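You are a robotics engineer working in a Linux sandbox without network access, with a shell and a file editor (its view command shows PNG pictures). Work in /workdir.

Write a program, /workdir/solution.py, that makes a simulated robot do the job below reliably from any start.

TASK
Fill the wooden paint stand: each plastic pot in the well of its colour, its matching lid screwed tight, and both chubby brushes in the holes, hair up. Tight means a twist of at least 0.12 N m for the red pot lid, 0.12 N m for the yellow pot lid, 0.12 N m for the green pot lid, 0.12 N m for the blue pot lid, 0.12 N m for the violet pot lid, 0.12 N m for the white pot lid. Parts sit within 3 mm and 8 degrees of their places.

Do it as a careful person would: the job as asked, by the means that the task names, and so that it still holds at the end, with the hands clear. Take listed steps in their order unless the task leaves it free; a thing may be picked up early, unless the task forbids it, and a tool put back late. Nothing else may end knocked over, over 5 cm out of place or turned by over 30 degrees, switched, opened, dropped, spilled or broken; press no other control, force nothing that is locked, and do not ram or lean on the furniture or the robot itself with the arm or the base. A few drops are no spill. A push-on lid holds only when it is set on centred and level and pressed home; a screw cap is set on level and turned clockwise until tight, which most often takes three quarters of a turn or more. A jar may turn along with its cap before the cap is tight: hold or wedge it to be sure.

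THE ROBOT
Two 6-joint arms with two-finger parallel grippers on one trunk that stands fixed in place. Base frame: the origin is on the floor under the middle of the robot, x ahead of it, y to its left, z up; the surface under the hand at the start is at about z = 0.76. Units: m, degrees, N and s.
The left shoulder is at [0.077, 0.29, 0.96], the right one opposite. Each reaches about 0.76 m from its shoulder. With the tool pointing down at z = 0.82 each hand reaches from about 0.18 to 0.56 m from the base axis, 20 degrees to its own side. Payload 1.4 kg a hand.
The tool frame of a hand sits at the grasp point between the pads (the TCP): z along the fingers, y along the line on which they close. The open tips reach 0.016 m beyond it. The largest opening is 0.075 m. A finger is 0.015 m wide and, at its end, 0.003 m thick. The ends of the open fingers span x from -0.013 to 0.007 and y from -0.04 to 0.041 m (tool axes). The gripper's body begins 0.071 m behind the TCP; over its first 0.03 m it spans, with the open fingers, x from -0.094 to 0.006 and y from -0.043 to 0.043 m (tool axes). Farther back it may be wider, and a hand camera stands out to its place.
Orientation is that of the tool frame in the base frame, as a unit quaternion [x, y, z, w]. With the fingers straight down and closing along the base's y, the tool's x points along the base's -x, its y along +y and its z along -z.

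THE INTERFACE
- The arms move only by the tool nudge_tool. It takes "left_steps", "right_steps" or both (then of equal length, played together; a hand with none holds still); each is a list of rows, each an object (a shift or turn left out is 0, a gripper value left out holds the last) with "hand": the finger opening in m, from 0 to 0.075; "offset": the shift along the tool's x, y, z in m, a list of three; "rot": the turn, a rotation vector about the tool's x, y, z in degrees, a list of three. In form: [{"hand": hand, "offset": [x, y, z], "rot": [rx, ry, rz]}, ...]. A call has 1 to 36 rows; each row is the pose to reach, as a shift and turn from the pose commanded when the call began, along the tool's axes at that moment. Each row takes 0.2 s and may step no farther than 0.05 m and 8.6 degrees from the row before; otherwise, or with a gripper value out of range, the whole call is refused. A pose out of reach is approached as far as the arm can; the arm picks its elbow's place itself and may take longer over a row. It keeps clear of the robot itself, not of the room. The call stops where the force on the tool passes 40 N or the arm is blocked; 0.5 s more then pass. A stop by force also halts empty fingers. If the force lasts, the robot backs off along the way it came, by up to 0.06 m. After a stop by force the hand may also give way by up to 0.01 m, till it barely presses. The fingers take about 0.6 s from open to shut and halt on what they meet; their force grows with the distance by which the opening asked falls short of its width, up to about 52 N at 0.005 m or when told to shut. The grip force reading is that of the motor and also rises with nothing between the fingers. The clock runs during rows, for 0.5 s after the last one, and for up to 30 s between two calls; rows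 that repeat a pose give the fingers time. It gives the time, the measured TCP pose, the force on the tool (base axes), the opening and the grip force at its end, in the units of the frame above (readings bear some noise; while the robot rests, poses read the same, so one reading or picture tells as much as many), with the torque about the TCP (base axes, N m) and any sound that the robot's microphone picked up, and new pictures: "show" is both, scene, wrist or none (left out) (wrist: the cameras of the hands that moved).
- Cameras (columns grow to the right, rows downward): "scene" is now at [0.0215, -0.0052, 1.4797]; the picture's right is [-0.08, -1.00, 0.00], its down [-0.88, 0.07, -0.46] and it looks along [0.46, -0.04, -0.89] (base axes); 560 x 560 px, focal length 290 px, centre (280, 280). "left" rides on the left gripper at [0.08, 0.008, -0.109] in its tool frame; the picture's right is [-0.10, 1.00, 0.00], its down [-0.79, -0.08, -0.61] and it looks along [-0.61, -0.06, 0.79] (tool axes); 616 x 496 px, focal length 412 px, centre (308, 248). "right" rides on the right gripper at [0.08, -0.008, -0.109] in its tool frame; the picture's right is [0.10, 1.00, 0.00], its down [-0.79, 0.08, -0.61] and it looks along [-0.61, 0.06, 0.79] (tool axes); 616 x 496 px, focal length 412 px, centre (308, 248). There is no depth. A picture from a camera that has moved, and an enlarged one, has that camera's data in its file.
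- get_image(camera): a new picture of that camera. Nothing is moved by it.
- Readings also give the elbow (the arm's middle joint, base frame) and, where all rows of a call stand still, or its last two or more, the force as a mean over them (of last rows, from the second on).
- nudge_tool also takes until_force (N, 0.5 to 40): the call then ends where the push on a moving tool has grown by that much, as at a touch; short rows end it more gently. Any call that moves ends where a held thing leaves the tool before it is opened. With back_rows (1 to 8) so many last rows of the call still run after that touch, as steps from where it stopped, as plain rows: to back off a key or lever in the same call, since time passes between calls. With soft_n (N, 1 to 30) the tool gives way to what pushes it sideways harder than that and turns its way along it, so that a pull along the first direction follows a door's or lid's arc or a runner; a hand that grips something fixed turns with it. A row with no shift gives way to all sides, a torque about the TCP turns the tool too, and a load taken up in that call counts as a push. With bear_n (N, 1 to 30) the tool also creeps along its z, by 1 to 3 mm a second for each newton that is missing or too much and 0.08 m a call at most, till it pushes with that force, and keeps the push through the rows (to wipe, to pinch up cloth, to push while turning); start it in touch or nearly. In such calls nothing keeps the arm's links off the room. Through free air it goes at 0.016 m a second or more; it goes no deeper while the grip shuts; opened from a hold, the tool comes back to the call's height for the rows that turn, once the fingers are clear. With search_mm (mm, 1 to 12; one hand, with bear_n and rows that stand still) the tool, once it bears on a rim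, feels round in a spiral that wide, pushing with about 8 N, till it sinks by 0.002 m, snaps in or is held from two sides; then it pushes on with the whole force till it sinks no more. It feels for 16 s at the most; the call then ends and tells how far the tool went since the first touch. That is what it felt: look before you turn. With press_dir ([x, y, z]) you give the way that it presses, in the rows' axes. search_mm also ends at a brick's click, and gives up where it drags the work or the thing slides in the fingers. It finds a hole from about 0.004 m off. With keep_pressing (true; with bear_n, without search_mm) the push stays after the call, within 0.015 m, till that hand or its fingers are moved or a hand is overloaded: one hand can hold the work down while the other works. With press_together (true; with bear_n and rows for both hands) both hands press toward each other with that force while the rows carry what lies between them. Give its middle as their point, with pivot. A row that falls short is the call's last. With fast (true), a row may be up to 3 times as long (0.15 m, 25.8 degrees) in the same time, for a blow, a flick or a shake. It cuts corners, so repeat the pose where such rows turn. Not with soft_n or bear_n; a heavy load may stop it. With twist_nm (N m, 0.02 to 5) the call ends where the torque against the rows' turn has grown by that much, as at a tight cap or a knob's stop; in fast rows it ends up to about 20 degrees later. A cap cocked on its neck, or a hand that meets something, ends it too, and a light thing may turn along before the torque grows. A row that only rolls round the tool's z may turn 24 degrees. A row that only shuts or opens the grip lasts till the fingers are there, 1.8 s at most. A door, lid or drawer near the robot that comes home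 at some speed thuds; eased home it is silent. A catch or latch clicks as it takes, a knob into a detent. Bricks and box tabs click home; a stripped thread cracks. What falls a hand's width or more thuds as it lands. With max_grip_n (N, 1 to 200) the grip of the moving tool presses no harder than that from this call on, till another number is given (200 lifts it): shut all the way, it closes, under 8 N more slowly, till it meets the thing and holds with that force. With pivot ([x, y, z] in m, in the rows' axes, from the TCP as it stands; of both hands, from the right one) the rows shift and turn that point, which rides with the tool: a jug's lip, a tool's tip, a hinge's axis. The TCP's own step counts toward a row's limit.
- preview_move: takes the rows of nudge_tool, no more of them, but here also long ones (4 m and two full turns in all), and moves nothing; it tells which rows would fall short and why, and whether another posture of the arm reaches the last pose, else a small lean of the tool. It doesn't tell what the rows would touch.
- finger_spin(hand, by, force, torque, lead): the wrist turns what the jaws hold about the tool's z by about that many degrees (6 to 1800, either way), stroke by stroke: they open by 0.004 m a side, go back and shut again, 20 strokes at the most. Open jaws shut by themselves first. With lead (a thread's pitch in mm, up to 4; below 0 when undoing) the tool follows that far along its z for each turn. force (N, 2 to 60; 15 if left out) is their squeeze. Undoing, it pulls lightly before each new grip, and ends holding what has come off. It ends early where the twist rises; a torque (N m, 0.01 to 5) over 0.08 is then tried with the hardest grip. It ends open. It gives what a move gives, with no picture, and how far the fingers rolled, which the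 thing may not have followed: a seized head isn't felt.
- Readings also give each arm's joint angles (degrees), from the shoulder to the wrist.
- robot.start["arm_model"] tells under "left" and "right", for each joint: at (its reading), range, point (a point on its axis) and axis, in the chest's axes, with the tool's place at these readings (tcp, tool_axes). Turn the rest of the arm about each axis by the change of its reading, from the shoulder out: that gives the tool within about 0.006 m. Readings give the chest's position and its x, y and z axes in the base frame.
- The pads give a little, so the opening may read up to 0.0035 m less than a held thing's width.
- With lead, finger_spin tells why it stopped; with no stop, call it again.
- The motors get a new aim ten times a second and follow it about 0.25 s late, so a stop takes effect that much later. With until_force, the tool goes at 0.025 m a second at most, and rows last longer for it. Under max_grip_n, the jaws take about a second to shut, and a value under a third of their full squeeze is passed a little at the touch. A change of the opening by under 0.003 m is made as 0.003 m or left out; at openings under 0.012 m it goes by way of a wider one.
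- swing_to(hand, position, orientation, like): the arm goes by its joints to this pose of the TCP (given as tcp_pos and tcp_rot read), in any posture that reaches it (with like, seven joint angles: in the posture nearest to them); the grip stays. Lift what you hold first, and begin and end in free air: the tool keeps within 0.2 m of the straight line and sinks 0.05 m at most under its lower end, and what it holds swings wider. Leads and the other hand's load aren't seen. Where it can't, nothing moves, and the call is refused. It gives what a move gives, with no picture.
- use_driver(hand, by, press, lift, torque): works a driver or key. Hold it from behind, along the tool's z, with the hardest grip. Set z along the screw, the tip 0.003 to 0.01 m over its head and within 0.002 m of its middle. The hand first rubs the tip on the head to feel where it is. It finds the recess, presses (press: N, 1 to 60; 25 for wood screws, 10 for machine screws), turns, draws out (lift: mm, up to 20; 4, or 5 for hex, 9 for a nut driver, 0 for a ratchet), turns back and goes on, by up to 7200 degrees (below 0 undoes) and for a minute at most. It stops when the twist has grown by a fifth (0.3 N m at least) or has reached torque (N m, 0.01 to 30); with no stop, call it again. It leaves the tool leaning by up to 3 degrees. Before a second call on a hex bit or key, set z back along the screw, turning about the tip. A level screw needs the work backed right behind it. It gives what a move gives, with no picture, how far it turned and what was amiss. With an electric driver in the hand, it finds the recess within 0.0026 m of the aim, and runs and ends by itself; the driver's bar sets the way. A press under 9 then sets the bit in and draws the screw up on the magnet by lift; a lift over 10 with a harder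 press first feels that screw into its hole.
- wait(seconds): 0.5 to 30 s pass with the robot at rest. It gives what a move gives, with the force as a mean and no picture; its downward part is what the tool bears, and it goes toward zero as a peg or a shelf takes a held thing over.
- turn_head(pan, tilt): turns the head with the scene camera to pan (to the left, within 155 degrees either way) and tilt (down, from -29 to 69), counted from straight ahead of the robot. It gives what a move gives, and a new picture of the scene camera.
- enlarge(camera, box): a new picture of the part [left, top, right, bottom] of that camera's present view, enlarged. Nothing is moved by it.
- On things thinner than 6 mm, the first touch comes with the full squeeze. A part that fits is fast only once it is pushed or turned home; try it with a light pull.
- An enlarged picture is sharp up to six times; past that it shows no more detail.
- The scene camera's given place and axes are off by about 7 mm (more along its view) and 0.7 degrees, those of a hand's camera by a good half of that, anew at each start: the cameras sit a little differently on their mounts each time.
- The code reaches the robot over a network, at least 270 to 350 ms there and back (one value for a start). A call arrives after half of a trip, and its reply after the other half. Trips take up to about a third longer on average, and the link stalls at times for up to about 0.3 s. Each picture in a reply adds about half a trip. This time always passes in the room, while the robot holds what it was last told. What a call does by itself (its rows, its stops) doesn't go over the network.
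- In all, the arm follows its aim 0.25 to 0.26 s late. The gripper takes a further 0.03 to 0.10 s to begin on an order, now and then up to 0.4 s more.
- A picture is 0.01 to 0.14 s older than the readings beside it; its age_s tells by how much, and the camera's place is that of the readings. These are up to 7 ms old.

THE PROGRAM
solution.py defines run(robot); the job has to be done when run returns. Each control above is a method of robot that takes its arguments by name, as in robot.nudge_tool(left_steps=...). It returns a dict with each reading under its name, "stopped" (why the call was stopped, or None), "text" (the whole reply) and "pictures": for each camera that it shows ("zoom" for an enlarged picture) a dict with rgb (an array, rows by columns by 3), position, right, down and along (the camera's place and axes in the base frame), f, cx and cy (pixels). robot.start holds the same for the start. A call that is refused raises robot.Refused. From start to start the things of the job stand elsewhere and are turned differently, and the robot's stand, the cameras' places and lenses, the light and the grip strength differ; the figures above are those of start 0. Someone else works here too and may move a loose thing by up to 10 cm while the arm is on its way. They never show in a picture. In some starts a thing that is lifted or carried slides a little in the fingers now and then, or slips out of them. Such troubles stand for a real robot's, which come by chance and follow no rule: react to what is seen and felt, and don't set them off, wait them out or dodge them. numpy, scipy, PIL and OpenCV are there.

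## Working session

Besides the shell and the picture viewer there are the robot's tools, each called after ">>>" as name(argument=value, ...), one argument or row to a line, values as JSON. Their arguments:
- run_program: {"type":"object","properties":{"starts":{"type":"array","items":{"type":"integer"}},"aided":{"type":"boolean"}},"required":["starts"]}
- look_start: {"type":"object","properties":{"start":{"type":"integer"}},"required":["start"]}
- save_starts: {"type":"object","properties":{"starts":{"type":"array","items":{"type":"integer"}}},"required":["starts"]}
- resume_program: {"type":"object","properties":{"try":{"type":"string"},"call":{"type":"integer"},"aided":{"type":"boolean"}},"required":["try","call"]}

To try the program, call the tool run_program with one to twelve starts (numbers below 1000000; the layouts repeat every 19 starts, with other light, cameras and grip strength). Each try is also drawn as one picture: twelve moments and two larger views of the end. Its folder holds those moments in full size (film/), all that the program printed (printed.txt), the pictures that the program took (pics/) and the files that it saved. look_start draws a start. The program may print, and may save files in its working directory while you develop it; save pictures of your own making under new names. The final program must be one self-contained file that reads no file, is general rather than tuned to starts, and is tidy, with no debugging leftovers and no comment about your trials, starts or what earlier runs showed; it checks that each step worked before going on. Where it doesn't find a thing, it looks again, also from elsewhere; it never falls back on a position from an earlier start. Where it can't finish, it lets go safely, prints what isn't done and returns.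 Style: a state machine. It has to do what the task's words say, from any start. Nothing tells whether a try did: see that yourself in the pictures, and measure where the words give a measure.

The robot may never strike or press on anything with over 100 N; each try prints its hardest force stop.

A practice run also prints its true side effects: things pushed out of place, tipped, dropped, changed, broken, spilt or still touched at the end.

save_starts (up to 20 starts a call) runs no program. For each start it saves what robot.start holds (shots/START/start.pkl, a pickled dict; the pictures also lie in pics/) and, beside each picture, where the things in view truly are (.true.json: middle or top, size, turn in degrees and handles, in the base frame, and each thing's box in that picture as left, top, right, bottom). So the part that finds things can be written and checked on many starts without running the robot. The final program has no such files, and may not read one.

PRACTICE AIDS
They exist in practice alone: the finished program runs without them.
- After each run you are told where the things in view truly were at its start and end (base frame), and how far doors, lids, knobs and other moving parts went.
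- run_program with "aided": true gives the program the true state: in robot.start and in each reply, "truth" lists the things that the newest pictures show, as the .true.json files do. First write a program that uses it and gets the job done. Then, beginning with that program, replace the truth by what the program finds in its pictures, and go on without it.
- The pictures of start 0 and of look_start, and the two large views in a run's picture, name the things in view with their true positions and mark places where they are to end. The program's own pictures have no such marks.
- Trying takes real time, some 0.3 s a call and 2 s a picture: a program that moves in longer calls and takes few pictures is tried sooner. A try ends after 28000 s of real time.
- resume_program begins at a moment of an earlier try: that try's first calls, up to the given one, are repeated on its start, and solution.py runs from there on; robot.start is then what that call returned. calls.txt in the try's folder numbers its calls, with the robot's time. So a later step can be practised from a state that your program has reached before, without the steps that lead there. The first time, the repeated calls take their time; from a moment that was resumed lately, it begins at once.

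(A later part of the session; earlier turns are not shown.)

```bash
cd /workdir && ls && wc -l geo.py plan.py hand.py see.py job.py dbg.py && cat job.py
```

```text
build.sh
cal.pkl
dbg.py
ds.py
dv.py
exp.py
geo.py
hand.py
job.py
kin.py
lib.py
m1.py
m2.py
m3.py
m4.py
m5.py
m6.py
mk.sh
o23.pkl
off.py
old
pics
plan.py
refs.pkl
runs
rv.py
see.py
sheet.py
shots
solution.py
start0
t1.py
t10.py
t11.py
t12.py
t13.py
t14.py
t15.py
t16.py
t17.py
t18.py
t19.py
t2.py
t20.py
t21.py
t22.py
t23.py
t24.py
t25.py
t26.py
t3.py
t4.py
t5.py
t6.py
t7.py
t8.py
t9.py
v
vis.py
x1.py
x2.py
x3.py
x4.py
x5.py
  201 geo.py
  151 plan.py
  180 hand.py
  460 see.py
  712 job.py
  135 dbg.py
 1839 total
from see import *

# ---------------------------------------------------------------- what is known of the table

TRUNK = Solid(box((-0.2, -0.45, 0.7), (0.168, 0.45, 0.89)))
USUAL_MERIT = {'pot': 0.88, 'lid': 0.92, 'jar': 0.86, 'brush': 0.84}


def credit(thing, merit):
    """Above 0 where a match in a wide view is good enough to be believed."""
    return merit - USUAL_MERIT[thing.kind] + 0.26


def stands_at(thing, spot):
    return norm(thing.pose[:3, 3] - spot[:3, 3]) < 0.02 and angle(thing.pose[:3, 2], Z) < 10


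def hole_of(home):
    return home[:3, 3] * [1, 1, 0] + STAND_TOP * Z


class Table:
    """The stand and the things of the job. The bench is the place where the stand was first seen."""

    def __init__(self, stand):
        self.bench = self.stand = stand
        self.paints = {colour: [Thing('pot', colour, None), Thing('lid', colour, None)] for colour in WELLS}
        self.brushes = [Thing('brush', 'chubby', None) for _ in HOLES]
        self.rests = {}

    def things(self):
        return [thing for group in (*self.paints.values(), self.brushes) for thing in group]

    def placed(self, *but):
        return [thing for thing in self.things() if thing.pose is not None and thing not in but]

    def obstacles(self, *but):
        stand = Solid(apply(self.stand, box((*-STAND_HALF, TABLE - STAND_TOP), (*STAND_HALF, 0))))
        clutter = Solid(apply(self.bench, box((0.135, -0.7, -0.03), (0.5, 0.7, 0.012))))
        return [TRUNK, stand, clutter, *(rest for pair in self.rests.values() for rest in pair), *self.placed(*but)]

    def note(self, thing, place):
        """Records where a thing rests; under a brush that lies high there are two wooden rests."""
        thing.pose = place
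        if thing.kind == 'brush' and place is not None and abs(place[2, 3] - ON_RESTS) < 0.007:
            frame = pose(np.array([place[:3, 2], np.cross(Z, place[:3, 2]), Z]).T, place[:3, 3] * [1, 1, 0])
            self.rests[thing] = [Solid(apply(frame, box((x - 0.005, -0.015, TABLE), (x + 0.005, 0.015, 0.782)))) for x in (-0.061, 0.019)]

    def taken(self, point, *but):
        """Whether a known thing is at a point."""
        return any(thing.distance(point) < 0.006 for thing in self.placed(*but))

    def homes(self, thing):
        """The places in the stand that are meant for a thing."""
        if thing.kind == 'brush':
            return [self.stand @ shift([*hole, -SIZES['brush'][1] - HOLE_DEPTH]) for hole in HOLES]
        return [self.stand @ shift([*WELLS[thing.colour], -SIZES['pot'][1] - WELL_DEPTH])]

    def strip(self):
        """Places on the free strip of the table between the boards, and how handy each is."""
        front = np.clip(0.26 - self.bench[0, 3], -0.135, -0.115)
        ways = np.array(list(product(front + np.arange(0, 0.21, 0.04), np.arange(-0.12, 0.121, 0.01), [TABLE - STAND_TOP])))
        places = self.bench @ shift(ways)
        free = self.obstacles()[1].distance(places[:, :3, 3] + 0.01 * Z) > 0.035
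        return places[free], front - ways[free, 0]

    def spot(self, thing, wanted_y):
        """A pose for a thing to stand on the free strip."""
        places, handy = self.strip()
        places = places @ shift(-SIZES[thing.kind][1] * Z)
        room = np.min([other.distance(places[:, :3, 3]) for other in self.placed(thing)], 0, initial=1)
        return places[(handy + 10 * np.minimum(room, 0.075) - np.abs(places[:, 1, 3] - wanted_y)).argmax()]


# ---------------------------------------------------------------- the job

LID_SET, LID_TIGHT, NECK_DEPTH = 0.019, 0.015, 0.006
TABLE_TURN, AIR_TURN = 520, 150
STOP_TWIST, SLIP_TWIST = 0.42, 0.27
CLOSE_MERIT = 0.52
PATIENCE = 9
CLEAR_SIGHT = np.array([-0.3, 0, 0.95])
CALIBRATION_VIEWS = [(0, 0, 0, 0.27), (70, 15, 60, 0.24), (0, 25, 0, 0.21), (-70, 15, -60, 0.24), (0, 15, 90, 0.19), (20, 15, -90, 0.19)]


class Job:
    def __init__(self, robot):
        self.robot = robot
        readings = dict(robot.start)
        self.arms = [Arm(robot, side, readings) for side in ('left', 'right')]
        self.cameras = {name: Camera(robot, name) for name in ('scene', 'left', 'right')}
        self.table = self.head = self.task = None
        self.calibrated, self.done, self.covered, self.tight = set(), set(), set(), set()
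        self.troubles, self.barren = Counter(), []
        self.dice = np.random.default_rng(0)

    def other(self, arm):
        return self.arms[arm is self.arms[0]]

    def holder(self, thing):
        return next((arm for arm in self.arms if arm.load is thing), None)

    def obstacles(self, arm, *but):
        """What an arm has to keep clear of, the other arm included."""
        for each in self.arms:
            if each.load:
                each.load.pose = each.load_pose
        return (self.table.obstacles(arm.load, *but) if self.table else [TRUNK]) + [Solid(part) for part in self.other(arm).parts()]

    def travel(self, arm, goal):
        arm.travel(goal, self.obstacles(arm))

    def park(self, arm):
        arm.park(self.obstacles(arm))

    def varied(self, merits):
        """The merits, shaken up after trouble so that another way gets its turn."""
        return merits + 0.12 * min(self.troubles[self.task], 4) * self.dice.random(merits.shape)

    # ------------------------------------------------------------ looking

    def view(self, name, camera, around, arms, parts, hiding):
        """A view, enlarged around some points, in which some arms, parts and things hide what lies behind them."""
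        depth = 1 if around is None else apply(inv(camera), around.mean(0))[2] + 0.005
        limbs = [filled(part, 0.008) for arm in arms for part in arm.parts()]
        limbs = [points[(0.02 < ahead) & (ahead < depth)] for points in limbs for ahead in [apply(inv(camera), points)[:, 2]]]
        parts = parts + limbs + [apply(thing.pose, thing.outline() * 1.12) for thing in hiding]
        return self.cameras[name].view(camera, around, [part for part in parts if len(part) > 2])

    def look(self, arm, around=None, hiding=()):
        arm.settle()
        return self.view(arm.side, arm.camera, around, [self.other(arm)], arm.parts()[:5], hiding)

    def look_down(self, around, hiding=()):
        return self.view('scene', self.head, around, self.arms, [TRUNK.corners], hiding)

    def look_at(self, arm, thing, margin):
        return self.look(arm, (apply(thing.pose, thing.outline())[:, None] + circle(margin, 0, 4)).reshape(-1, 3))

    def go_over(self, arm, point, yaw, lean, toward, height):
        """Brings a camera over a point, or as near as the arm can."""
        root = arm.model.root[:3, 3]
        bearing = np.degrees(np.arctan2(*(point - root)[1::-1]))
        tool = spin(bearing + toward) @ spin(-lean, Y) @ spin(yaw - toward) @ pose(DOWN)
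        sight = apply(tool, unit(CLEAR_SIGHT))
        tool = shift(point + sight * height / sight[2] - apply(tool, arm.model.mount[:3, 3])) @ tool
        while arm.model.margin(tool) < 4 and norm(tool[:2, 3] - root[:2]) > 0.2:
            tool[:2, 3] += 0.01 * unit(root[:2] - tool[:2, 3])
        self.travel(arm, tool)

    def go_to_see(self, arm, thing, points, eye, near, tilts):
        """Brings a camera to see some points at a thing from another side than an eye does, with the arm close to a pose."""
        target, mount, ways = points.mean(0), arm.model.mount, directions(tilts, 15)
        sight = pose(along(CLEAR_SIGHT, np.zeros(3))[:3, :3], mount[:3, 3])
        tools = along(-ways, target)[:, None] @ SPINS[::2] @ shift(-0.21 * Z) @ inv(sight)
        rays = points + np.linspace(0.1, 0.9, 17)[:, None, None, None] * (target + 0.21 * ways[:, None] - points)
        open_air = ramp(np.min([obstacle.distance(rays.reshape(-1, 3)) for obstacle in self.obstacles(arm, thing)], 0), 0, 0.008)
        seen = open_air.reshape(rays.shape[:-1]).min(0)[:, None] * self.cameras[arm.side].shows(mount, hand_parts(arm.opening)[:5], apply(inv(tools), points))
        if thing.kind == 'brush':
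            axis = thing.pose[:3, 2]
            apart = 90 - np.abs(90 - angle(np.cross(ways, axis), np.cross(eye - target, axis)))
            sides = ramp(apart, 10, 55) * ramp(norm(np.cross(ways, axis)), 0.4, 0.85)
        else:
            sides = ramp(angle(ways, eye - target), 10, 38)
        merits = self.varied(4 * seen.mean(-1) + 2 * sides[:, None] - 0.3 * norm(arm.model.joints(tools) - arm.model.joints(near)))
        usable = (arm.model.margin(tools) > 4) & (seen.mean(-1) > 0.4)
        tools = tools[usable][np.argsort(-merits[usable])]
        for first in range(0, len(tools), 60):
            free = clearance(tools[first:first + 60], arm.outline(), self.obstacles(arm), BOARD, 0.03) > 0.022
            if free.any():
                return self.travel(arm, tools[first + free.argmax()])
        raise Trouble(f'the {arm.side} hand finds no place to look from')

    def anchor(self, view):
        """How far a view's camera is off, by the stand that it shows."""
        seen = find_stand(view, self.table.stand, 0.03, 0.3)
        if seen is None or norm(seen[:3, 3] - self.table.stand[:3, 3]) > 0.015:
            raise Trouble('the stand is not where it was')
        return self.table.stand @ inv(seen)

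    def find_resting(self, views, thing):
        """Updates where a thing rests from close views."""
        place, merit = find_again(views, thing)
        if merit < CLOSE_MERIT:
            self.barren.append(Thing(thing.kind, thing.colour, thing.pose))
            thing.pose = None
            raise Trouble(f'the {thing} is not where it was')
        self.table.note(thing, aligned(thing.pose, place))

    def find_held(self, views, holder, leeway):
        """Updates where a thing is in a hand."""
        thing = holder.load
        holder.check_grip(thing)
        place, merit = find_near(views, thing, holder.load_pose, leeway, holder.tool)
        if merit < 0.35:
            raise Trouble(f'the {thing} is not seen in the {holder.side} hand')
        thing.pose = aligned(holder.load_pose, place)

    def measure_load(self, arm):
        """Checks the grip; a brush lies in line with the hand's camera, which cannot tell how it has turned."""
        arm.check_grip(arm.load)
        arm.load.pose = arm.load_pose
        if arm.load.kind != 'brush':
            self.find_held([self.look_at(arm, arm.load, 0.008)], arm, spread([0.002, 0.001, 0.002], [1, 5, 1]))
            arm.grip = inv(arm.tool) @ arm.load.pose

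    def look_at_brush(self, arm, brush, hole, eye):
        """A view, set right by the stand, of an upright brush and its hole from another side than an eye's."""
        points = np.r_[apply(brush.pose, np.linspace(-0.05, 0.02, 4)[:, None] * Z), hole + circle(0.015, 0.002, 4)]
        self.go_to_see(arm, brush, points, eye, arm.tool, (40, 50, 60, 70))
        view = self.look(arm, hole + box((-0.07, -0.07, -0.01), (0.07, 0.07, 0.13)), [*self.done, brush])
        view.camera = self.anchor(view) @ view.camera
        return view

    def measure_brush(self, arm, hole):
        """Measures a held brush against the stand, with the other hand's camera from two sides."""
        brush, helper = arm.load, self.other(arm)
        brush.pose = arm.load_pose
        first = self.look_at_brush(helper, brush, hole, arm.camera[:3, 3])
        second = self.look_at_brush(helper, brush, hole, first.eye)
        self.find_held([first, second], arm, spread(0.003, 3))
        arm.grip = inv(arm.tool) @ brush.pose

    def confirm(self, areas):
        """Confirms the things where they were, in views of level areas; forgets those that are gone."""
        table = self.table
        planted = [brush for brush in table.placed() if brush.kind == 'brush' and brush.pose[2, 2] > 0.9]
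        for thing in table.placed(*self.done, *planted, *(arm.load for arm in self.arms)):
            view = min(areas, key=lambda area: norm(area[1].mean(0) - thing.pose[:3, 3]))[0]
            place, merit = find_at(view, thing, thing.mark, table.stand, thing.pose)
            table.note(thing, place if credit(thing, merit) > 0.03 else None)

    def search(self, areas):
        """Seeks the things whose places are not known, in views of level areas."""
        for colour, group in self.table.paints.items():
            lost = [thing for thing in group if thing.pose is None]
            if colour in self.covered and len(lost) == len(group):
                kinds = ['jar'] if colour in self.tight else ['jar', 'pot', 'lid']
                found = self.candidates(areas, [Thing(kind, colour, None) for kind in kinds])
                if found:
                    group[:] = lost = [Thing(kind, colour, None) for kind in (['jar'] if found[0].kind == 'jar' else ['pot', 'lid'])]
            self.assign(lost, areas)
        self.assign([brush for brush in self.table.brushes if brush.pose is None], areas)

    def candidates(self, areas, sought):
        """Believable matches for things of one colour, the best first."""
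        found = []
        for (view, corners), kind in product(areas, sorted({thing.kind for thing in sought})):
            for seed in seeds(view, Thing(kind, sought[0].colour, None), corners.min(0), corners.max(0)):
                if not self.table.taken(seed):
                    thing = Thing(kind, sought[0].colour, None)
                    thing.pose, merit = find_at(view, thing, seed, self.table.stand)
                    doubt = sum(str(other) == str(thing) and other.distance(seed) < 0.02 for other in self.barren)
                    found.append((credit(thing, merit) - 0.12 * doubt, thing))
        return [thing for merit, thing in sorted(found, key=lambda entry: -entry[0]) if merit > 0]

    def assign(self, lost, areas):
        for match in self.candidates(areas, lost):
            thing = next((thing for thing in lost if thing.kind == match.kind and thing.pose is None), None)
            if thing and not self.table.taken(match.pose[:3, 3]):
                self.table.note(thing, match.pose)

    # ------------------------------------------------------------ getting a thing into the right grip

    def rate_at(self, arm, thing, place, grasps, *but):
        """Merit of each grasp, at each spin, of a thing that stands at a place."""
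        floor = max(TABLE, min(Thing(thing.kind, None, place).bottom(), BOARD))
        return rate(arm.model, place @ SPINS @ grasps[:, None], thing.opening, self.table.obstacles(thing, *but), floor)

    def rate_load(self, arm, place, *but):
< truncated lines 343-497 >
...ists[-1] < SLIP_TWIST else 1.5
            arm.go([axis @ spin(-turned) @ inv(axis) @ start])
            helper.check_grip(helper.load)
            twists.append(abs(helper.torque - idle))
            if twists[-1] > STOP_TWIST or min(twists[-10:]) > SLIP_TWIST:
                print('  twists', turned, ' '.join('%d' % (100 * t) for t in twists))
                return True
        print('  twists', turned, ' '.join('%d' % (100 * t) for t in twists))
        arm.set_opening(helper.load.opening)
        arm.go(axis @ spin(np.arange(-turned, 10, STROKE_STEP)) @ inv(axis) @ start)
        arm.glide(axis @ inv(arm.grip))
        arm.set_opening(0)
        arm.check_grip(helper.load)
        return False

    # ------------------------------------------------------------ states: each gives the next one

    def set_up(self):
        """Finds the stand, whose place sets the frame of all later measures."""
        for arm in self.arms:
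            self.park(arm)
        pan, tilt = [(0, 60), (15, 52), (-15, 66)][self.troubles[None] % 3]
        head = camera_pose(self.robot.turn_head(pan=pan, tilt=tilt)['pictures']['scene'])
        middle = shift([0.48, 0, STAND_TOP])
        view = self.cameras['scene'].view(head, apply(middle, box((-0.23, -0.25, 0), (0.23, 0.25, 0))))
        seen = find_stand(view, spot_stand(view, middle, 0.3, range(-30, 31, 6)), 0.03)
        if seen is None:
            raise Trouble('the stand is not seen')
        stand = aligned(seen, shift(view.at_height(seen[:3, 3], STAND_TOP)))
        self.table, self.head = Table(stand), stand @ inv(seen) @ head
        return self.survey

    def survey(self):
        """Looks the table over with the head."""
        for arm in self.arms:
            self.park(arm)
        table = self.table
        corners = [apply(table.bench, box((-0.2, y - 0.2, 0), (0.16, y + 0.2, 0))) for y in (0, 0.36, -0.36)]
        areas = [(self.look_down(around), around) for around in corners]
        seen = find_stand(areas[0][0], table.stand, 0.12)
        if seen is not None:
            stand = aligned(seen, shift(areas[0][0].at_height(seen[:3, 3], STAND_TOP)))
            if norm(apply(stand, circle(0.1)) - apply(table.stand, circle(0.1))).max() > 0.003:
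                for thing in self.done:
                    thing.pose = stand @ inv(table.stand) @ thing.pose
                table.stand = stand
        self.confirm(areas)
        self.search(areas)
        return self.calibrate if len(self.calibrated) < 2 else self.choose

    def calibrate(self):
        """Learns an arm's errors from pictures of the stand."""
        arm = next(arm for arm in self.arms if arm not in self.calibrated)
        stand, joints, cameras, miss = self.table.stand, [], [], 1
        arm.model.errors = arm.model.MEAN
        for way in CALIBRATION_VIEWS:
            self.go_over(arm, stand[:3, 3] + 0.02 * Y, *way)
            view = self.look(arm)
            seen = find_stand(view, spot_stand(view, stand, 0.05, range(-9, 10, 3)), 0.05, 5)
            if seen is not None:
                joints.append(arm.joints)
                cameras.append(stand @ inv(seen) @ view.camera)
                miss = arm.model.learn(np.array(joints), np.array(cameras))
        if len(joints) < 5 or miss > 0.003:
            raise Trouble(f'the {arm.side} arm does not agree with its camera')
        self.calibrated.add(arm)
        self.park(arm)
        return self.calibrate if len(self.calibrated) < 2 else self.choose

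    def undone(self):
        """The tasks that are left: colours, then brushes."""
        table = self.table
        return [colour for colour, group in table.paints.items() if group[0] not in self.done] + [brush for brush in table.brushes if brush not in self.done]

    def choose(self):
        """Keeps to a task through three troubles, then tries the others first; standing brushes would be in the way."""
        tasks = [task for task in self.undone() if self.troubles[task] < PATIENCE]
        self.task = min(tasks, key=lambda task: self.troubles[task] // 3 + 1.5 * (task not in WELLS), default=None)
        group = self.table.paints.get(self.task, [self.task])
        if any(arm.load and arm.load not in group for arm in self.arms):
            return self.put_aside
        if self.task is None:
            return None
        if any(thing.pose is None for thing in group):
            return self.seek
        if self.task in self.table.brushes:
            return self.plant_brush
        return self.seat_jar if self.task in self.tight else self.stage_pot

    def seek(self):
        """Looks for missing things farther out with the head, then from the hands."""
        table = self.table
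        for arm, way in [(None, 0), *product(self.arms, [(-0.08, 0.04), (0.08, 0.04), (0.08, 0.3), (-0.1, 0.3)])]:
            if arm is None:
                corners = [apply(table.bench, box((x - 0.2, y - 0.2, 0), (x + 0.2, y + 0.2, 0))) for x, y in product((-0.05, 0.25), (-0.55, -0.18, 0.18, 0.55))]
                self.search([(self.look_down(around), around) for around in corners])
            elif not arm.load:
                middle = apply(table.bench, [way[0], way[1] * arm.sign, 0])
                self.park(self.other(arm))
                self.go_over(arm, middle, 0, 15, 0, 0.29)
                self.search([(self.look(arm), middle + box((-0.16, -0.2, 0), (0.16, 0.2, 0)))])
            missing = [str(thing) for thing in table.paints.get(self.task, [self.task]) if thing.pose is None]
            if not missing:
                return self.choose
        self.troubles[self.task] += 2
        self.barren.clear()
        raise Trouble('not found: ' + ', '.join(missing))

    def stage_pot(self):
        """Stands the pot where a hand can turn a lid on it."""
        pot, *lid = self.table.paints[self.task]
        spot = self.table.spot(pot, -0.04)
        if self.holder(pot) or not stands_at(pot, spot):
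            if lid and self.holder(lid[0]):
                return self.put_aside
            self.set_down(self.bring(pot, spot), spot)
        return self.set_lid if lid else self.screw_lid

    def set_lid(self):
        pot, lid = self.table.paints[self.task]
        arm = self.bring(lid, shift(pot.pose[:3, 3] + LID_SET * Z), pot)
        goal = self.hover(arm, shift(pot.pose[:3, 3] + LID_SET * Z), 0.045, pot)
        for attempt in range(5):
            self.measure_load(arm)
            view = self.look(arm, apply(pot.pose, pot.outline() * 1.7), [lid])
            self.find_resting([view], pot)
            if angle(pot.pose[:3, 2], Z) > 15:
                raise Trouble(f'the {pot} does not stand')
            pot.pose = seat(view, pot, shift(pot.pose[:3, 3]), TABLE)
            goal = aligned(goal, shift(pot.pose[:3, 3] + LID_SET * Z))
            self.covered.add(self.task)
            if self.insert(arm, goal, NECK_DEPTH, attempt):
                arm.release()
                self.table.paints[self.task] = [Thing('jar', self.task, shift([*lid.pose[:2, 3], pot.pose[2, 3]]))]
                return self.screw_lid
            arm.move(shift(0.045 * Z) @ goal @ inv(arm.grip), 0.005)
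        raise Trouble(f'the {lid} does not go onto its pot')

    def screw_lid(self):
        """Screws the lid most of the way on, and sees that the pot comes along when it is lifted."""
        jar = self.table.paints[self.task][0]
        lid = Thing('lid', jar.colour, shift(jar.pose[:3, 3] + LID_SET * Z))
        grasp = pose(DOWN, 0.0115 * Z)
        strokes = {arm: arm.stroke(lid.pose, grasp, self.table.obstacles(jar)) for arm in self.arms}
        arm = max(self.arms, key=lambda arm: min(len(strokes[arm]), 36) - 5 * norm(arm.tool[:3, 3] - lid.pose[:3, 3]))
        stroke = strokes[arm]
        if len(stroke) < 12:
            raise Trouble(f'no hand can turn the {lid}')
        self.park(self.other(arm))
        arm.set_opening(lid.opening)
        self.travel(arm, shift(0.045 * Z) @ lid.pose @ stroke[0] @ grasp)
        place, merit = find_near([self.look_at(arm, lid, 0.015)], lid, lid.pose, spread([0.01, 0.01, 0.002], 3), arm.tool)
        if merit < CLOSE_MERIT:
            raise Trouble(f'the {lid} is not on its pot')
        lid.pose = shift(place[:3, 3])
        self.twirl(arm, lid, stroke, grasp)
        pot = Thing('pot', jar.colour, shift([*lid.pose[:2, 3], jar.pose[2, 3]]))
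        arm.load, arm.grip = jar, arm.grip @ shift(-LID_TIGHT * Z)
        arm.move(shift(0.05 * Z) @ arm.aim, 0.006)
        if find_again([self.look(arm, apply(pot.pose, pot.outline() * 1.7))], pot)[1] > CLOSE_MERIT:
            arm.load, arm.grip = lid, arm.grip @ shift(LID_TIGHT * Z)
            self.table.paints[self.task] = [pot, lid]
            raise Trouble(f'the {lid} has not taken hold')
        self.measure_load(arm)
        return self.tighten_lid

    def tighten_lid(self):
        """One hand holds the pot from below and feels the twist while the other turns the lid."""
        jar = self.table.paints[self.task][0]
        arm, grasps = self.holder(jar), GRASPS['jar'][0]
        helper = self.other(arm)
        self.meet(arm, np.where((grasps[:, 2, 2] > 0.999) & (grasps[:, 2, 3] < 0), 0, -np.inf), AIR_TURN)
        tight = any(self.wring(arm, helper) for _ in range(4))
        helper.release()
        self.park(helper)
        if not tight:
            raise Trouble(f'the {jar.colour} lid does not come tight')
        self.tight.add(self.task)
        self.measure_load(arm)
        return self.seat_jar

    def seat_jar(self):
        jar = self.table.paints[self.task][0]
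        home = self.table.homes(jar)[0]
        arm = self.bring(jar, home)
        home = self.hover(arm, home, 0.045)
        for attempt in range(4):
            self.measure_load(arm)
            goal = inv(self.anchor(self.look(arm, None, [jar, *self.done]))) @ home
            if self.insert(arm, goal, WELL_DEPTH, attempt):
                arm.release()
                jar.pose = home
                return self.inspect_jar
            arm.move(shift(0.045 * Z) @ home @ inv(arm.grip), 0.005)
        raise Trouble(f'the {jar} does not go into its well')

    def inspect_jar(self):
        """Sees with the head, the hands clear, that the jar stands in its well."""
        jar = self.table.paints[self.task][0]
        for arm in self.arms:
            self.park(arm)
        nearer = [other for other in self.done if norm((other.pose - self.head)[:2, 3]) < norm((jar.pose - self.head)[:2, 3])]
        place, merit = find_home(self.look_down(apply(jar.pose, jar.outline() * 1.3), nearer), jar, jar.pose)
        print('  INSPECT', jar, '%.2f' % merit, (place - jar.pose)[:3, 3] * 1e3, 'tilt %.1f' % angle(place[:3, 2], Z))
        if merit < 0.4:
            raise Trouble(f'the {jar} is not seen in its well')
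        self.done.add(jar)
        return self.survey

    def plant_brush(self):
        brush = self.task
        home = next(home for home in self.table.homes(brush) if not self.table.taken(home[:3, 3], brush))
        arm = self.bring(brush, home)
        home = self.hover(arm, home, HOLE_DEPTH + 0.04)
        for attempt in range(5):
            arm.glide(shift((HOLE_DEPTH + 0.018) * Z) @ aligned(arm.load_pose, home) @ inv(arm.grip))
            expected = apply(arm.load_pose, -0.078 * Z)
            self.measure_brush(arm, hole_of(home))
            if norm(apply(arm.load_pose, -0.078 * Z) - expected) < 0.008 and self.insert(arm, home, HOLE_DEPTH, attempt):
                arm.glide(aligned(arm.load_pose, home) @ inv(arm.grip))
                arm.release()
                brush.pose = home
                return self.inspect_brush
        raise Trouble(f'the {brush} does not go into its hole')

    def inspect_brush(self):
        """Sees from the side that the brush stands upright in its hole."""
        brush = self.task
        home, eye = brush.pose, self.head[:3, 3]
        for arm in (self.arms[1], *self.arms[::-1]):
            self.park(self.other(arm))
            view = self.look_at_brush(arm, brush, hole_of(home), eye)
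            place, merit = find_home(view, brush, home)
            print('  INSPECT', brush, '%.2f' % merit, (place - home)[:3, 3] * 1e3, 'tilt %.1f' % angle(place[:3, 2], Z))
            if merit > 0.45 and norm((place - home)[:2, 3]) < 0.003:
                self.done.add(brush)
                return self.survey
            eye = view.eye
        brush.pose = place if merit > 0.45 else None
        raise Trouble(f'the {brush} does not stand upright in its hole')

    def recover(self):
        """Lets go of what is not properly held, and draws the fingers away from what they stand around."""
        for arm in self.arms[::1 if self.arms[0].load and self.arms[0].grip[2, 2] > 0 else -1]:
            thing = arm.load
            if thing and not arm.fits(thing):
                arm.load = None
                thing.pose = thing.pose if self.holder(thing) else None
                arm.withdraw(thing.opening)
            elif thing and (self.other(arm).load is thing or thing not in self.table.things()):
                arm.release()
            elif not thing and self.table and any(other.distance(apply(arm.tool, 0.01 * Z)) < 0.012 for other in self.table.placed()):
                arm.withdraw(min(max(arm.opening + 0.012, 0.028), 0.075))
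        return self.survey if self.table else self.set_up

    def put_aside(self):
        """Sets down what a hand holds on the free strip, standing or lying as its grip allows."""
        arm = next(arm for arm in self.arms if arm.load)
        thing = arm.load
        strip, handy = self.table.strip()
        lying = shift(thing.radius * Z) @ spin(np.array([90.0, 270, 0, 180])) @ spin(90.0, Y)
        stances = lying[:2] if thing.kind == 'brush' else [shift(-SIZES[thing.kind][1] * Z), *lying]
        places = [(place @ stance, hand - 0.02 * i) for i, stance in enumerate(stances) for place, hand in zip(strip[::3], handy[::3])]
        obstacles = self.table.obstacles(thing)
        rooms = clearance(np.array([place for place, _ in places]), thing.outline(), obstacles, 0, 0.05)
        order = np.argsort([-10 * room - hand for room, (_, hand) in zip(rooms, places)])
        goal = next((places[i][0] for i in order if np.isfinite(self.rate_load(arm, places[i][0]).max())), places[order[0]][0])
        goal = self.hover(arm, goal, 0.02)
        arm.glide(goal @ inv(arm.grip))
        arm.press(0.005)
        arm.release()
        return self.survey

    def run(self, state):
        while state:
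            try:
                state = state()
            except (Trouble, self.robot.Refused) as trouble:
                print('trouble:', trouble)
                self.troubles[self.task] += 1
                state = self.recover if self.troubles[self.task] < PATIENCE + 4 else None
        for task in self.undone() if self.table else ['the stand was not found']:
            print('not done:', task)


def run(robot):
    job = Job(robot)
    job.run(job.set_up)
```

```bash
cd /workdir && sed -n 225,420p job.py
```

```text
        """Confirms the things where they were, in views of level areas; forgets those that are gone."""
        table = self.table
        planted = [brush for brush in table.placed() if brush.kind == 'brush' and brush.pose[2, 2] > 0.9]
        for thing in table.placed(*self.done, *planted, *(arm.load for arm in self.arms)):
            view = min(areas, key=lambda area: norm(area[1].mean(0) - thing.pose[:3, 3]))[0]
            place, merit = find_at(view, thing, thing.mark, table.stand, thing.pose)
            table.note(thing, place if credit(thing, merit) > 0.03 else None)

    def search(self, areas):
        """Seeks the things whose places are not known, in views of level areas."""
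        for colour, group in self.table.paints.items():
            lost = [thing for thing in group if thing.pose is None]
            if colour in self.covered and len(lost) == len(group):
                kinds = ['jar'] if colour in self.tight else ['jar', 'pot', 'lid']
                found = self.candidates(areas, [Thing(kind, colour, None) for kind in kinds])
                if found:
                    group[:] = lost = [Thing(kind, colour, None) for kind in (['jar'] if found[0].kind == 'jar' else ['pot', 'lid'])]
            self.assign(lost, areas)
        self.assign([brush for brush in self.table.brushes if brush.pose is None], areas)

    def candidates(self, areas, sought):
        """Believable matches for things of one colour, the best first."""
        found = []
        for (view, corners), kind in product(areas, sorted({thing.kind for thing in sought})):
            for seed in seeds(view, Thing(kind, sought[0].colour, None), corners.min(0), corners.max(0)):
                if not self.table.taken(seed):
                    thing = Thing(kind, sought[0].colour, None)
                    thing.pose, merit = find_at(view, thing, seed, self.table.stand)
                    doubt = sum(str(other) == str(thing) and other.distance(seed) < 0.02 for other in self.barren)
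                    found.append((credit(thing, merit) - 0.12 * doubt, thing))
        return [thing for merit, thing in sorted(found, key=lambda entry: -entry[0]) if merit > 0]

    def assign(self, lost, areas):
        for match in self.candidates(areas, lost):
            thing = next((thing for thing in lost if thing.kind == match.kind and thing.pose is None), None)
            if thing and not self.table.taken(match.pose[:3, 3]):
                self.table.note(thing, match.pose)

    # ------------------------------------------------------------ getting a thing into the right grip

    def rate_at(self, arm, thing, place, grasps, *but):
        """Merit of each grasp, at each spin, of a thing that stands at a place."""
        floor = max(TABLE, min(Thing(thing.kind, None, place).bottom(), BOARD))
        return rate(arm.model, place @ SPINS @ grasps[:, None], thing.opening, self.table.obstacles(thing, *but), floor)

    def rate_load(self, arm, place, *but):
        return self.rate_at(arm, arm.load, place, inv(arm.grip)[None], *but)[0]

    def take(self, arm, thing, tool, find, tilts):
        """Looks at a thing from two sides and grips it close to a planned pose, unless it lies otherwise than thought."""
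        grasp, back, views = inv(thing.pose) @ tool, shift(-APPROACH * Z), []
        arm.set_opening(thing.opening)
        points = thing.mark + thing.radius * directions([0, 90, 180], 90) + np.linspace(-3, 1, 6)[:, None] * (thing.mark - thing.pose[:3, 3]) / 2
        self.go_to_see(arm, thing, points, apply(tool @ back, arm.model.mount[:3, 3]), tool @ back, tilts)
        for margin in (0.025, 0.012):
            if views:
                self.travel(arm, thing.pose @ grasp @ back)
            views.insert(0, self.look_at(arm, thing, margin))
            find(views)
            if angle((thing.pose @ grasp)[:3, :3].T, tool[:3, :3].T).max() > 12:
                return False
        arm.glide(thing.pose @ grasp @ shift(-0.035 * Z), 0.02)
        arm.glide(thing.pose @ grasp)
        arm.shut_on(thing)
        return True

    def pick_up(self, thing, prospects):
        grasps, merits = GRASPS[thing.kind]
        totals = self.varied(np.array([self.rate_at(arm, thing, thing.pose, grasps) + (merits + prospects[arm])[:, None] for arm in self.arms]))
        if not np.isfinite(totals.max()):
            raise Trouble(f'no hand can get at the {thing}')
        side, grasp, spun = np.unravel_index(totals.argmax(), totals.shape)
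        arm = self.arms[side]
        self.park(self.other(arm))
        if self.take(arm, thing, thing.pose @ SPINS[spun] @ grasps[grasp], lambda views: self.find_resting(views, thing), (0, 15, 30, 45, 55)):
            arm.move(shift(0.04 * Z) @ arm.aim, 0.008)
            self.measure_load(arm)

    def meet(self, giver, prospects, sweep=0):
        """The free hand grips what the other one holds, in the air, where that one can turn it through a sweep."""
        taker, thing = self.other(giver), giver.load
        grasps, merits = GRASPS[thing.kind]
        merits, spins = merits + prospects, SPINS[::2]
        held = inv(giver.grip)
        solids = [Solid(apply(held, part)) for part in hand_parts(giver.opening)]
        tools = (spins @ grasps[np.isfinite(merits), None]).reshape(-1, 4, 4)
        gaps = np.min([clearance(tools @ shift(-back * Z), hand_outline(opening), solids, -1)
                       for back, opening in ((0, giver.opening), (0, thing.opening), (0.03, thing.opening))], 0)
        merits = np.repeat(merits[np.isfinite(merits)], len(spins)) + np.where(gaps > 0.003, 2 * ramp(gaps, 0, 0.012), -np.inf)
        best = np.argsort(-merits)[:60]
        tools, merits = tools[best], merits[best]
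        x, obstacles = self.table.bench[0, 3], self.table.obstacles(thing)
        points = np.array(list(product((x - 0.12, x - 0.06, x), (-0.03, 0, 0.03), (0.87, 0.9, 0.94, 0.98))))
        places = (along(directions(range(0, 181, 30), 30), points[:, None])[:, :, None] @ spins).reshape(-1, 4, 4)
        swept = spin(-np.arange(0, sweep + 1, 30.0)) @ held
        for tool in swept:
            places = places[(giver.model.margin(places @ tool) > 3) & (apply(places @ tool, WRIST_FROM_TOOL)[:, 2] > 0.88)]
        for tool in swept:
            places = places[clearance(places @ tool, giver.outline(), obstacles, BOARD) > 0.015]
        aims = places[:, None] @ tools
        wrists = apply(aims, WRIST_FROM_TOOL)
        margins = np.minimum(taker.model.margin(aims), giver.model.margin(places @ held)[:, None])
        apart = taker.sign * (wrists - apply(places @ held, WRIST_FROM_TOOL)[:, None])[..., 1]
        totals = self.varied(merits + 2 * ramp(margins, 3, 14) + 2 * ramp(apart, 0.1, 0.35) - 12 * places[:, None, 2, 3])
        totals[(margins < 3) | (apart < 0.12) | (wrists[..., 2] < 0.88)] = -np.inf
        for i, j in zip(*np.unravel_index(np.argsort(-totals, axis=None)[:1000], totals.shape)):
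            way = aims[i, j] @ shift([0 * Z, -APPROACH * Z])
            if np.isfinite(totals[i, j]) and taker.model.margin(way[1]) > -5:
                if clearance(way, hand_outline(thing.opening), obstacles, BOARD).min() > 0.018:
                    break
        else:
            raise Trouble(f'the hands cannot meet at the {thing}')
        self.park(taker)
        self.travel(giver, places[i] @ held)
        thing.pose = giver.load_pose
        if not self.take(taker, thing, thing.pose @ tools[j], lambda views: self.find_held(views, giver, spread(0.005, 3)), (30, 45, 60, 75, 90)):
            raise Trouble(f'the {thing} has turned in the {giver.side} hand')

    def hover(self, arm, goal, height, *but):
        """Brings the load over a goal, a brush from the side so that the head sees it; gives the goal, spun to suit."""
        tools = goal @ SPINS @ inv(arm.grip)
        merits = self.rate_load(arm, goal, *but) - 0.03 * norm(arm.model.joints(tools) - arm.joints)
        merits = self.varied(merits + np.abs(tools[:, 1, 2]) * (arm.load.kind == 'brush'))
        self.park(self.other(arm))
        self.travel(arm, shift(height * Z) @ tools[merits.argmax()])
        return goal @ SPINS[merits.argmax()]

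    def set_down(self, arm, goal):
        goal = self.hover(arm, goal, 0.025)
        self.measure_load(arm)
        arm.glide(shift(0.003 * Z) @ aligned(arm.load_pose, goal) @ inv(arm.grip))
        arm.press(0.008)
        arm.release()

    def bring(self, thing, goal, *but):
        """Gets a thing into a hand that can set it at a goal, by way of the table or the other hand if need be."""
        grasps = GRASPS[thing.kind][0]
        for _ in range(7):
            holder = self.holder(thing)
            if holder and self.rate_load(holder, goal, *but).max() > 0.5:
                return holder
            spot = self.table.spot(thing, 0)
            final = {arm: self.rate_at(arm, thing, goal, grasps, *but).max(1) for arm in self.arms}
            staged = thing.kind == 'brush' or (not holder and stands_at(thing, spot))
            interim = {arm: -np.inf if staged else self.rate_at(arm, thing, spot, grasps).max(1) for arm in self.arms}
            prospects = {arm: np.maximum(2 * final[arm] - 0.5, np.maximum(interim[arm], -2)) for arm in self.arms}
            if not holder:
                self.pick_up(thing, prospects)
            elif not staged and self.rate_load(holder, spot).max() > 0.5:
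                self.set_down(holder, spot)
            else:
                self.meet(holder, prospects[self.other(holder)])
                holder.release()
                self.park(holder)
                self.measure_load(self.other(holder))
        raise Trouble(f'no grip on the {thing} suits its place')

    def insert(self, arm, goal, depth, attempt):
        """Lowers the load to a goal of which the last depth lies in or over another part; tells if it went home."""
        beside = apply(spin(130.0 * attempt), 0.0012 * X) * (attempt > 1)
        mouth, foot = shift(beside + (depth + 0.004) * Z) @ aligned(arm.load_pose, goal), SIZES[arm.load.kind][1] * Z
        for count in range(4):
            if count:
                arm.move(shift(0.016 * Z) @ arm.aim, 0.005)
            arm.glide(mouth @ inv(arm.grip), 0.005)
            miss = norm((apply(arm.load_pose, foot) - apply(mouth, foot))[:2])
            if miss < 0.0009:
                break
        self.landed = count, miss
        arm.press(min(depth, 0.008) + 0.012)
        if depth > 0.008 and arm.load_pose[2, 3] - goal[2, 3] < depth - 0.003:
            arm.press(depth - 0.006)
        arm.check_grip(arm.load)
        return arm.load_pose[2, 3] - goal[2, 3] < min(depth / 2, 0.005)

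    def twirl(self, arm, lid, stroke, grasp):
        """Turns a lid in strokes, pressing so that its pot stays; a jar that turns as a whole soon walks off."""
        turned, first = 0, lid.pose
        while True:
            arm.glide(lid.pose @ stroke[0] @ grasp, 0.006)
            arm.shut_on(lid)
            held, centre = inv(lid.pose @ stroke[0]) @ arm.tool, shift(arm.load_pose[:3, 3])
            arm.press(0.025)
            for part in np.array_split(stroke[1:], (len(stroke) + 8) // 10):
                arm.go(shift(-0.028 * Z) @ centre @ part @ held)
                turned += STROKE_STEP * len(part)
                lid.pose = shift(arm.load_pose[:3, 3])
                if turned > TABLE_TURN or (turned > 150 and norm((lid.pose - first)[:2, 3]) > 0.012):
                    return arm.move(arm.tool, 0.005)
            arm.move(arm.tool, 0.005)
            arm.load = None
            arm.set_opening(lid.opening)
            arm.go(shift(0.012 * Z) @ lid.pose @ stroke[::-1] @ grasp)

    def wring(self, arm, helper):
        """Turns a lid through one stroke while the helper holds the pot and feels the twist; tells if it came tight."""
```

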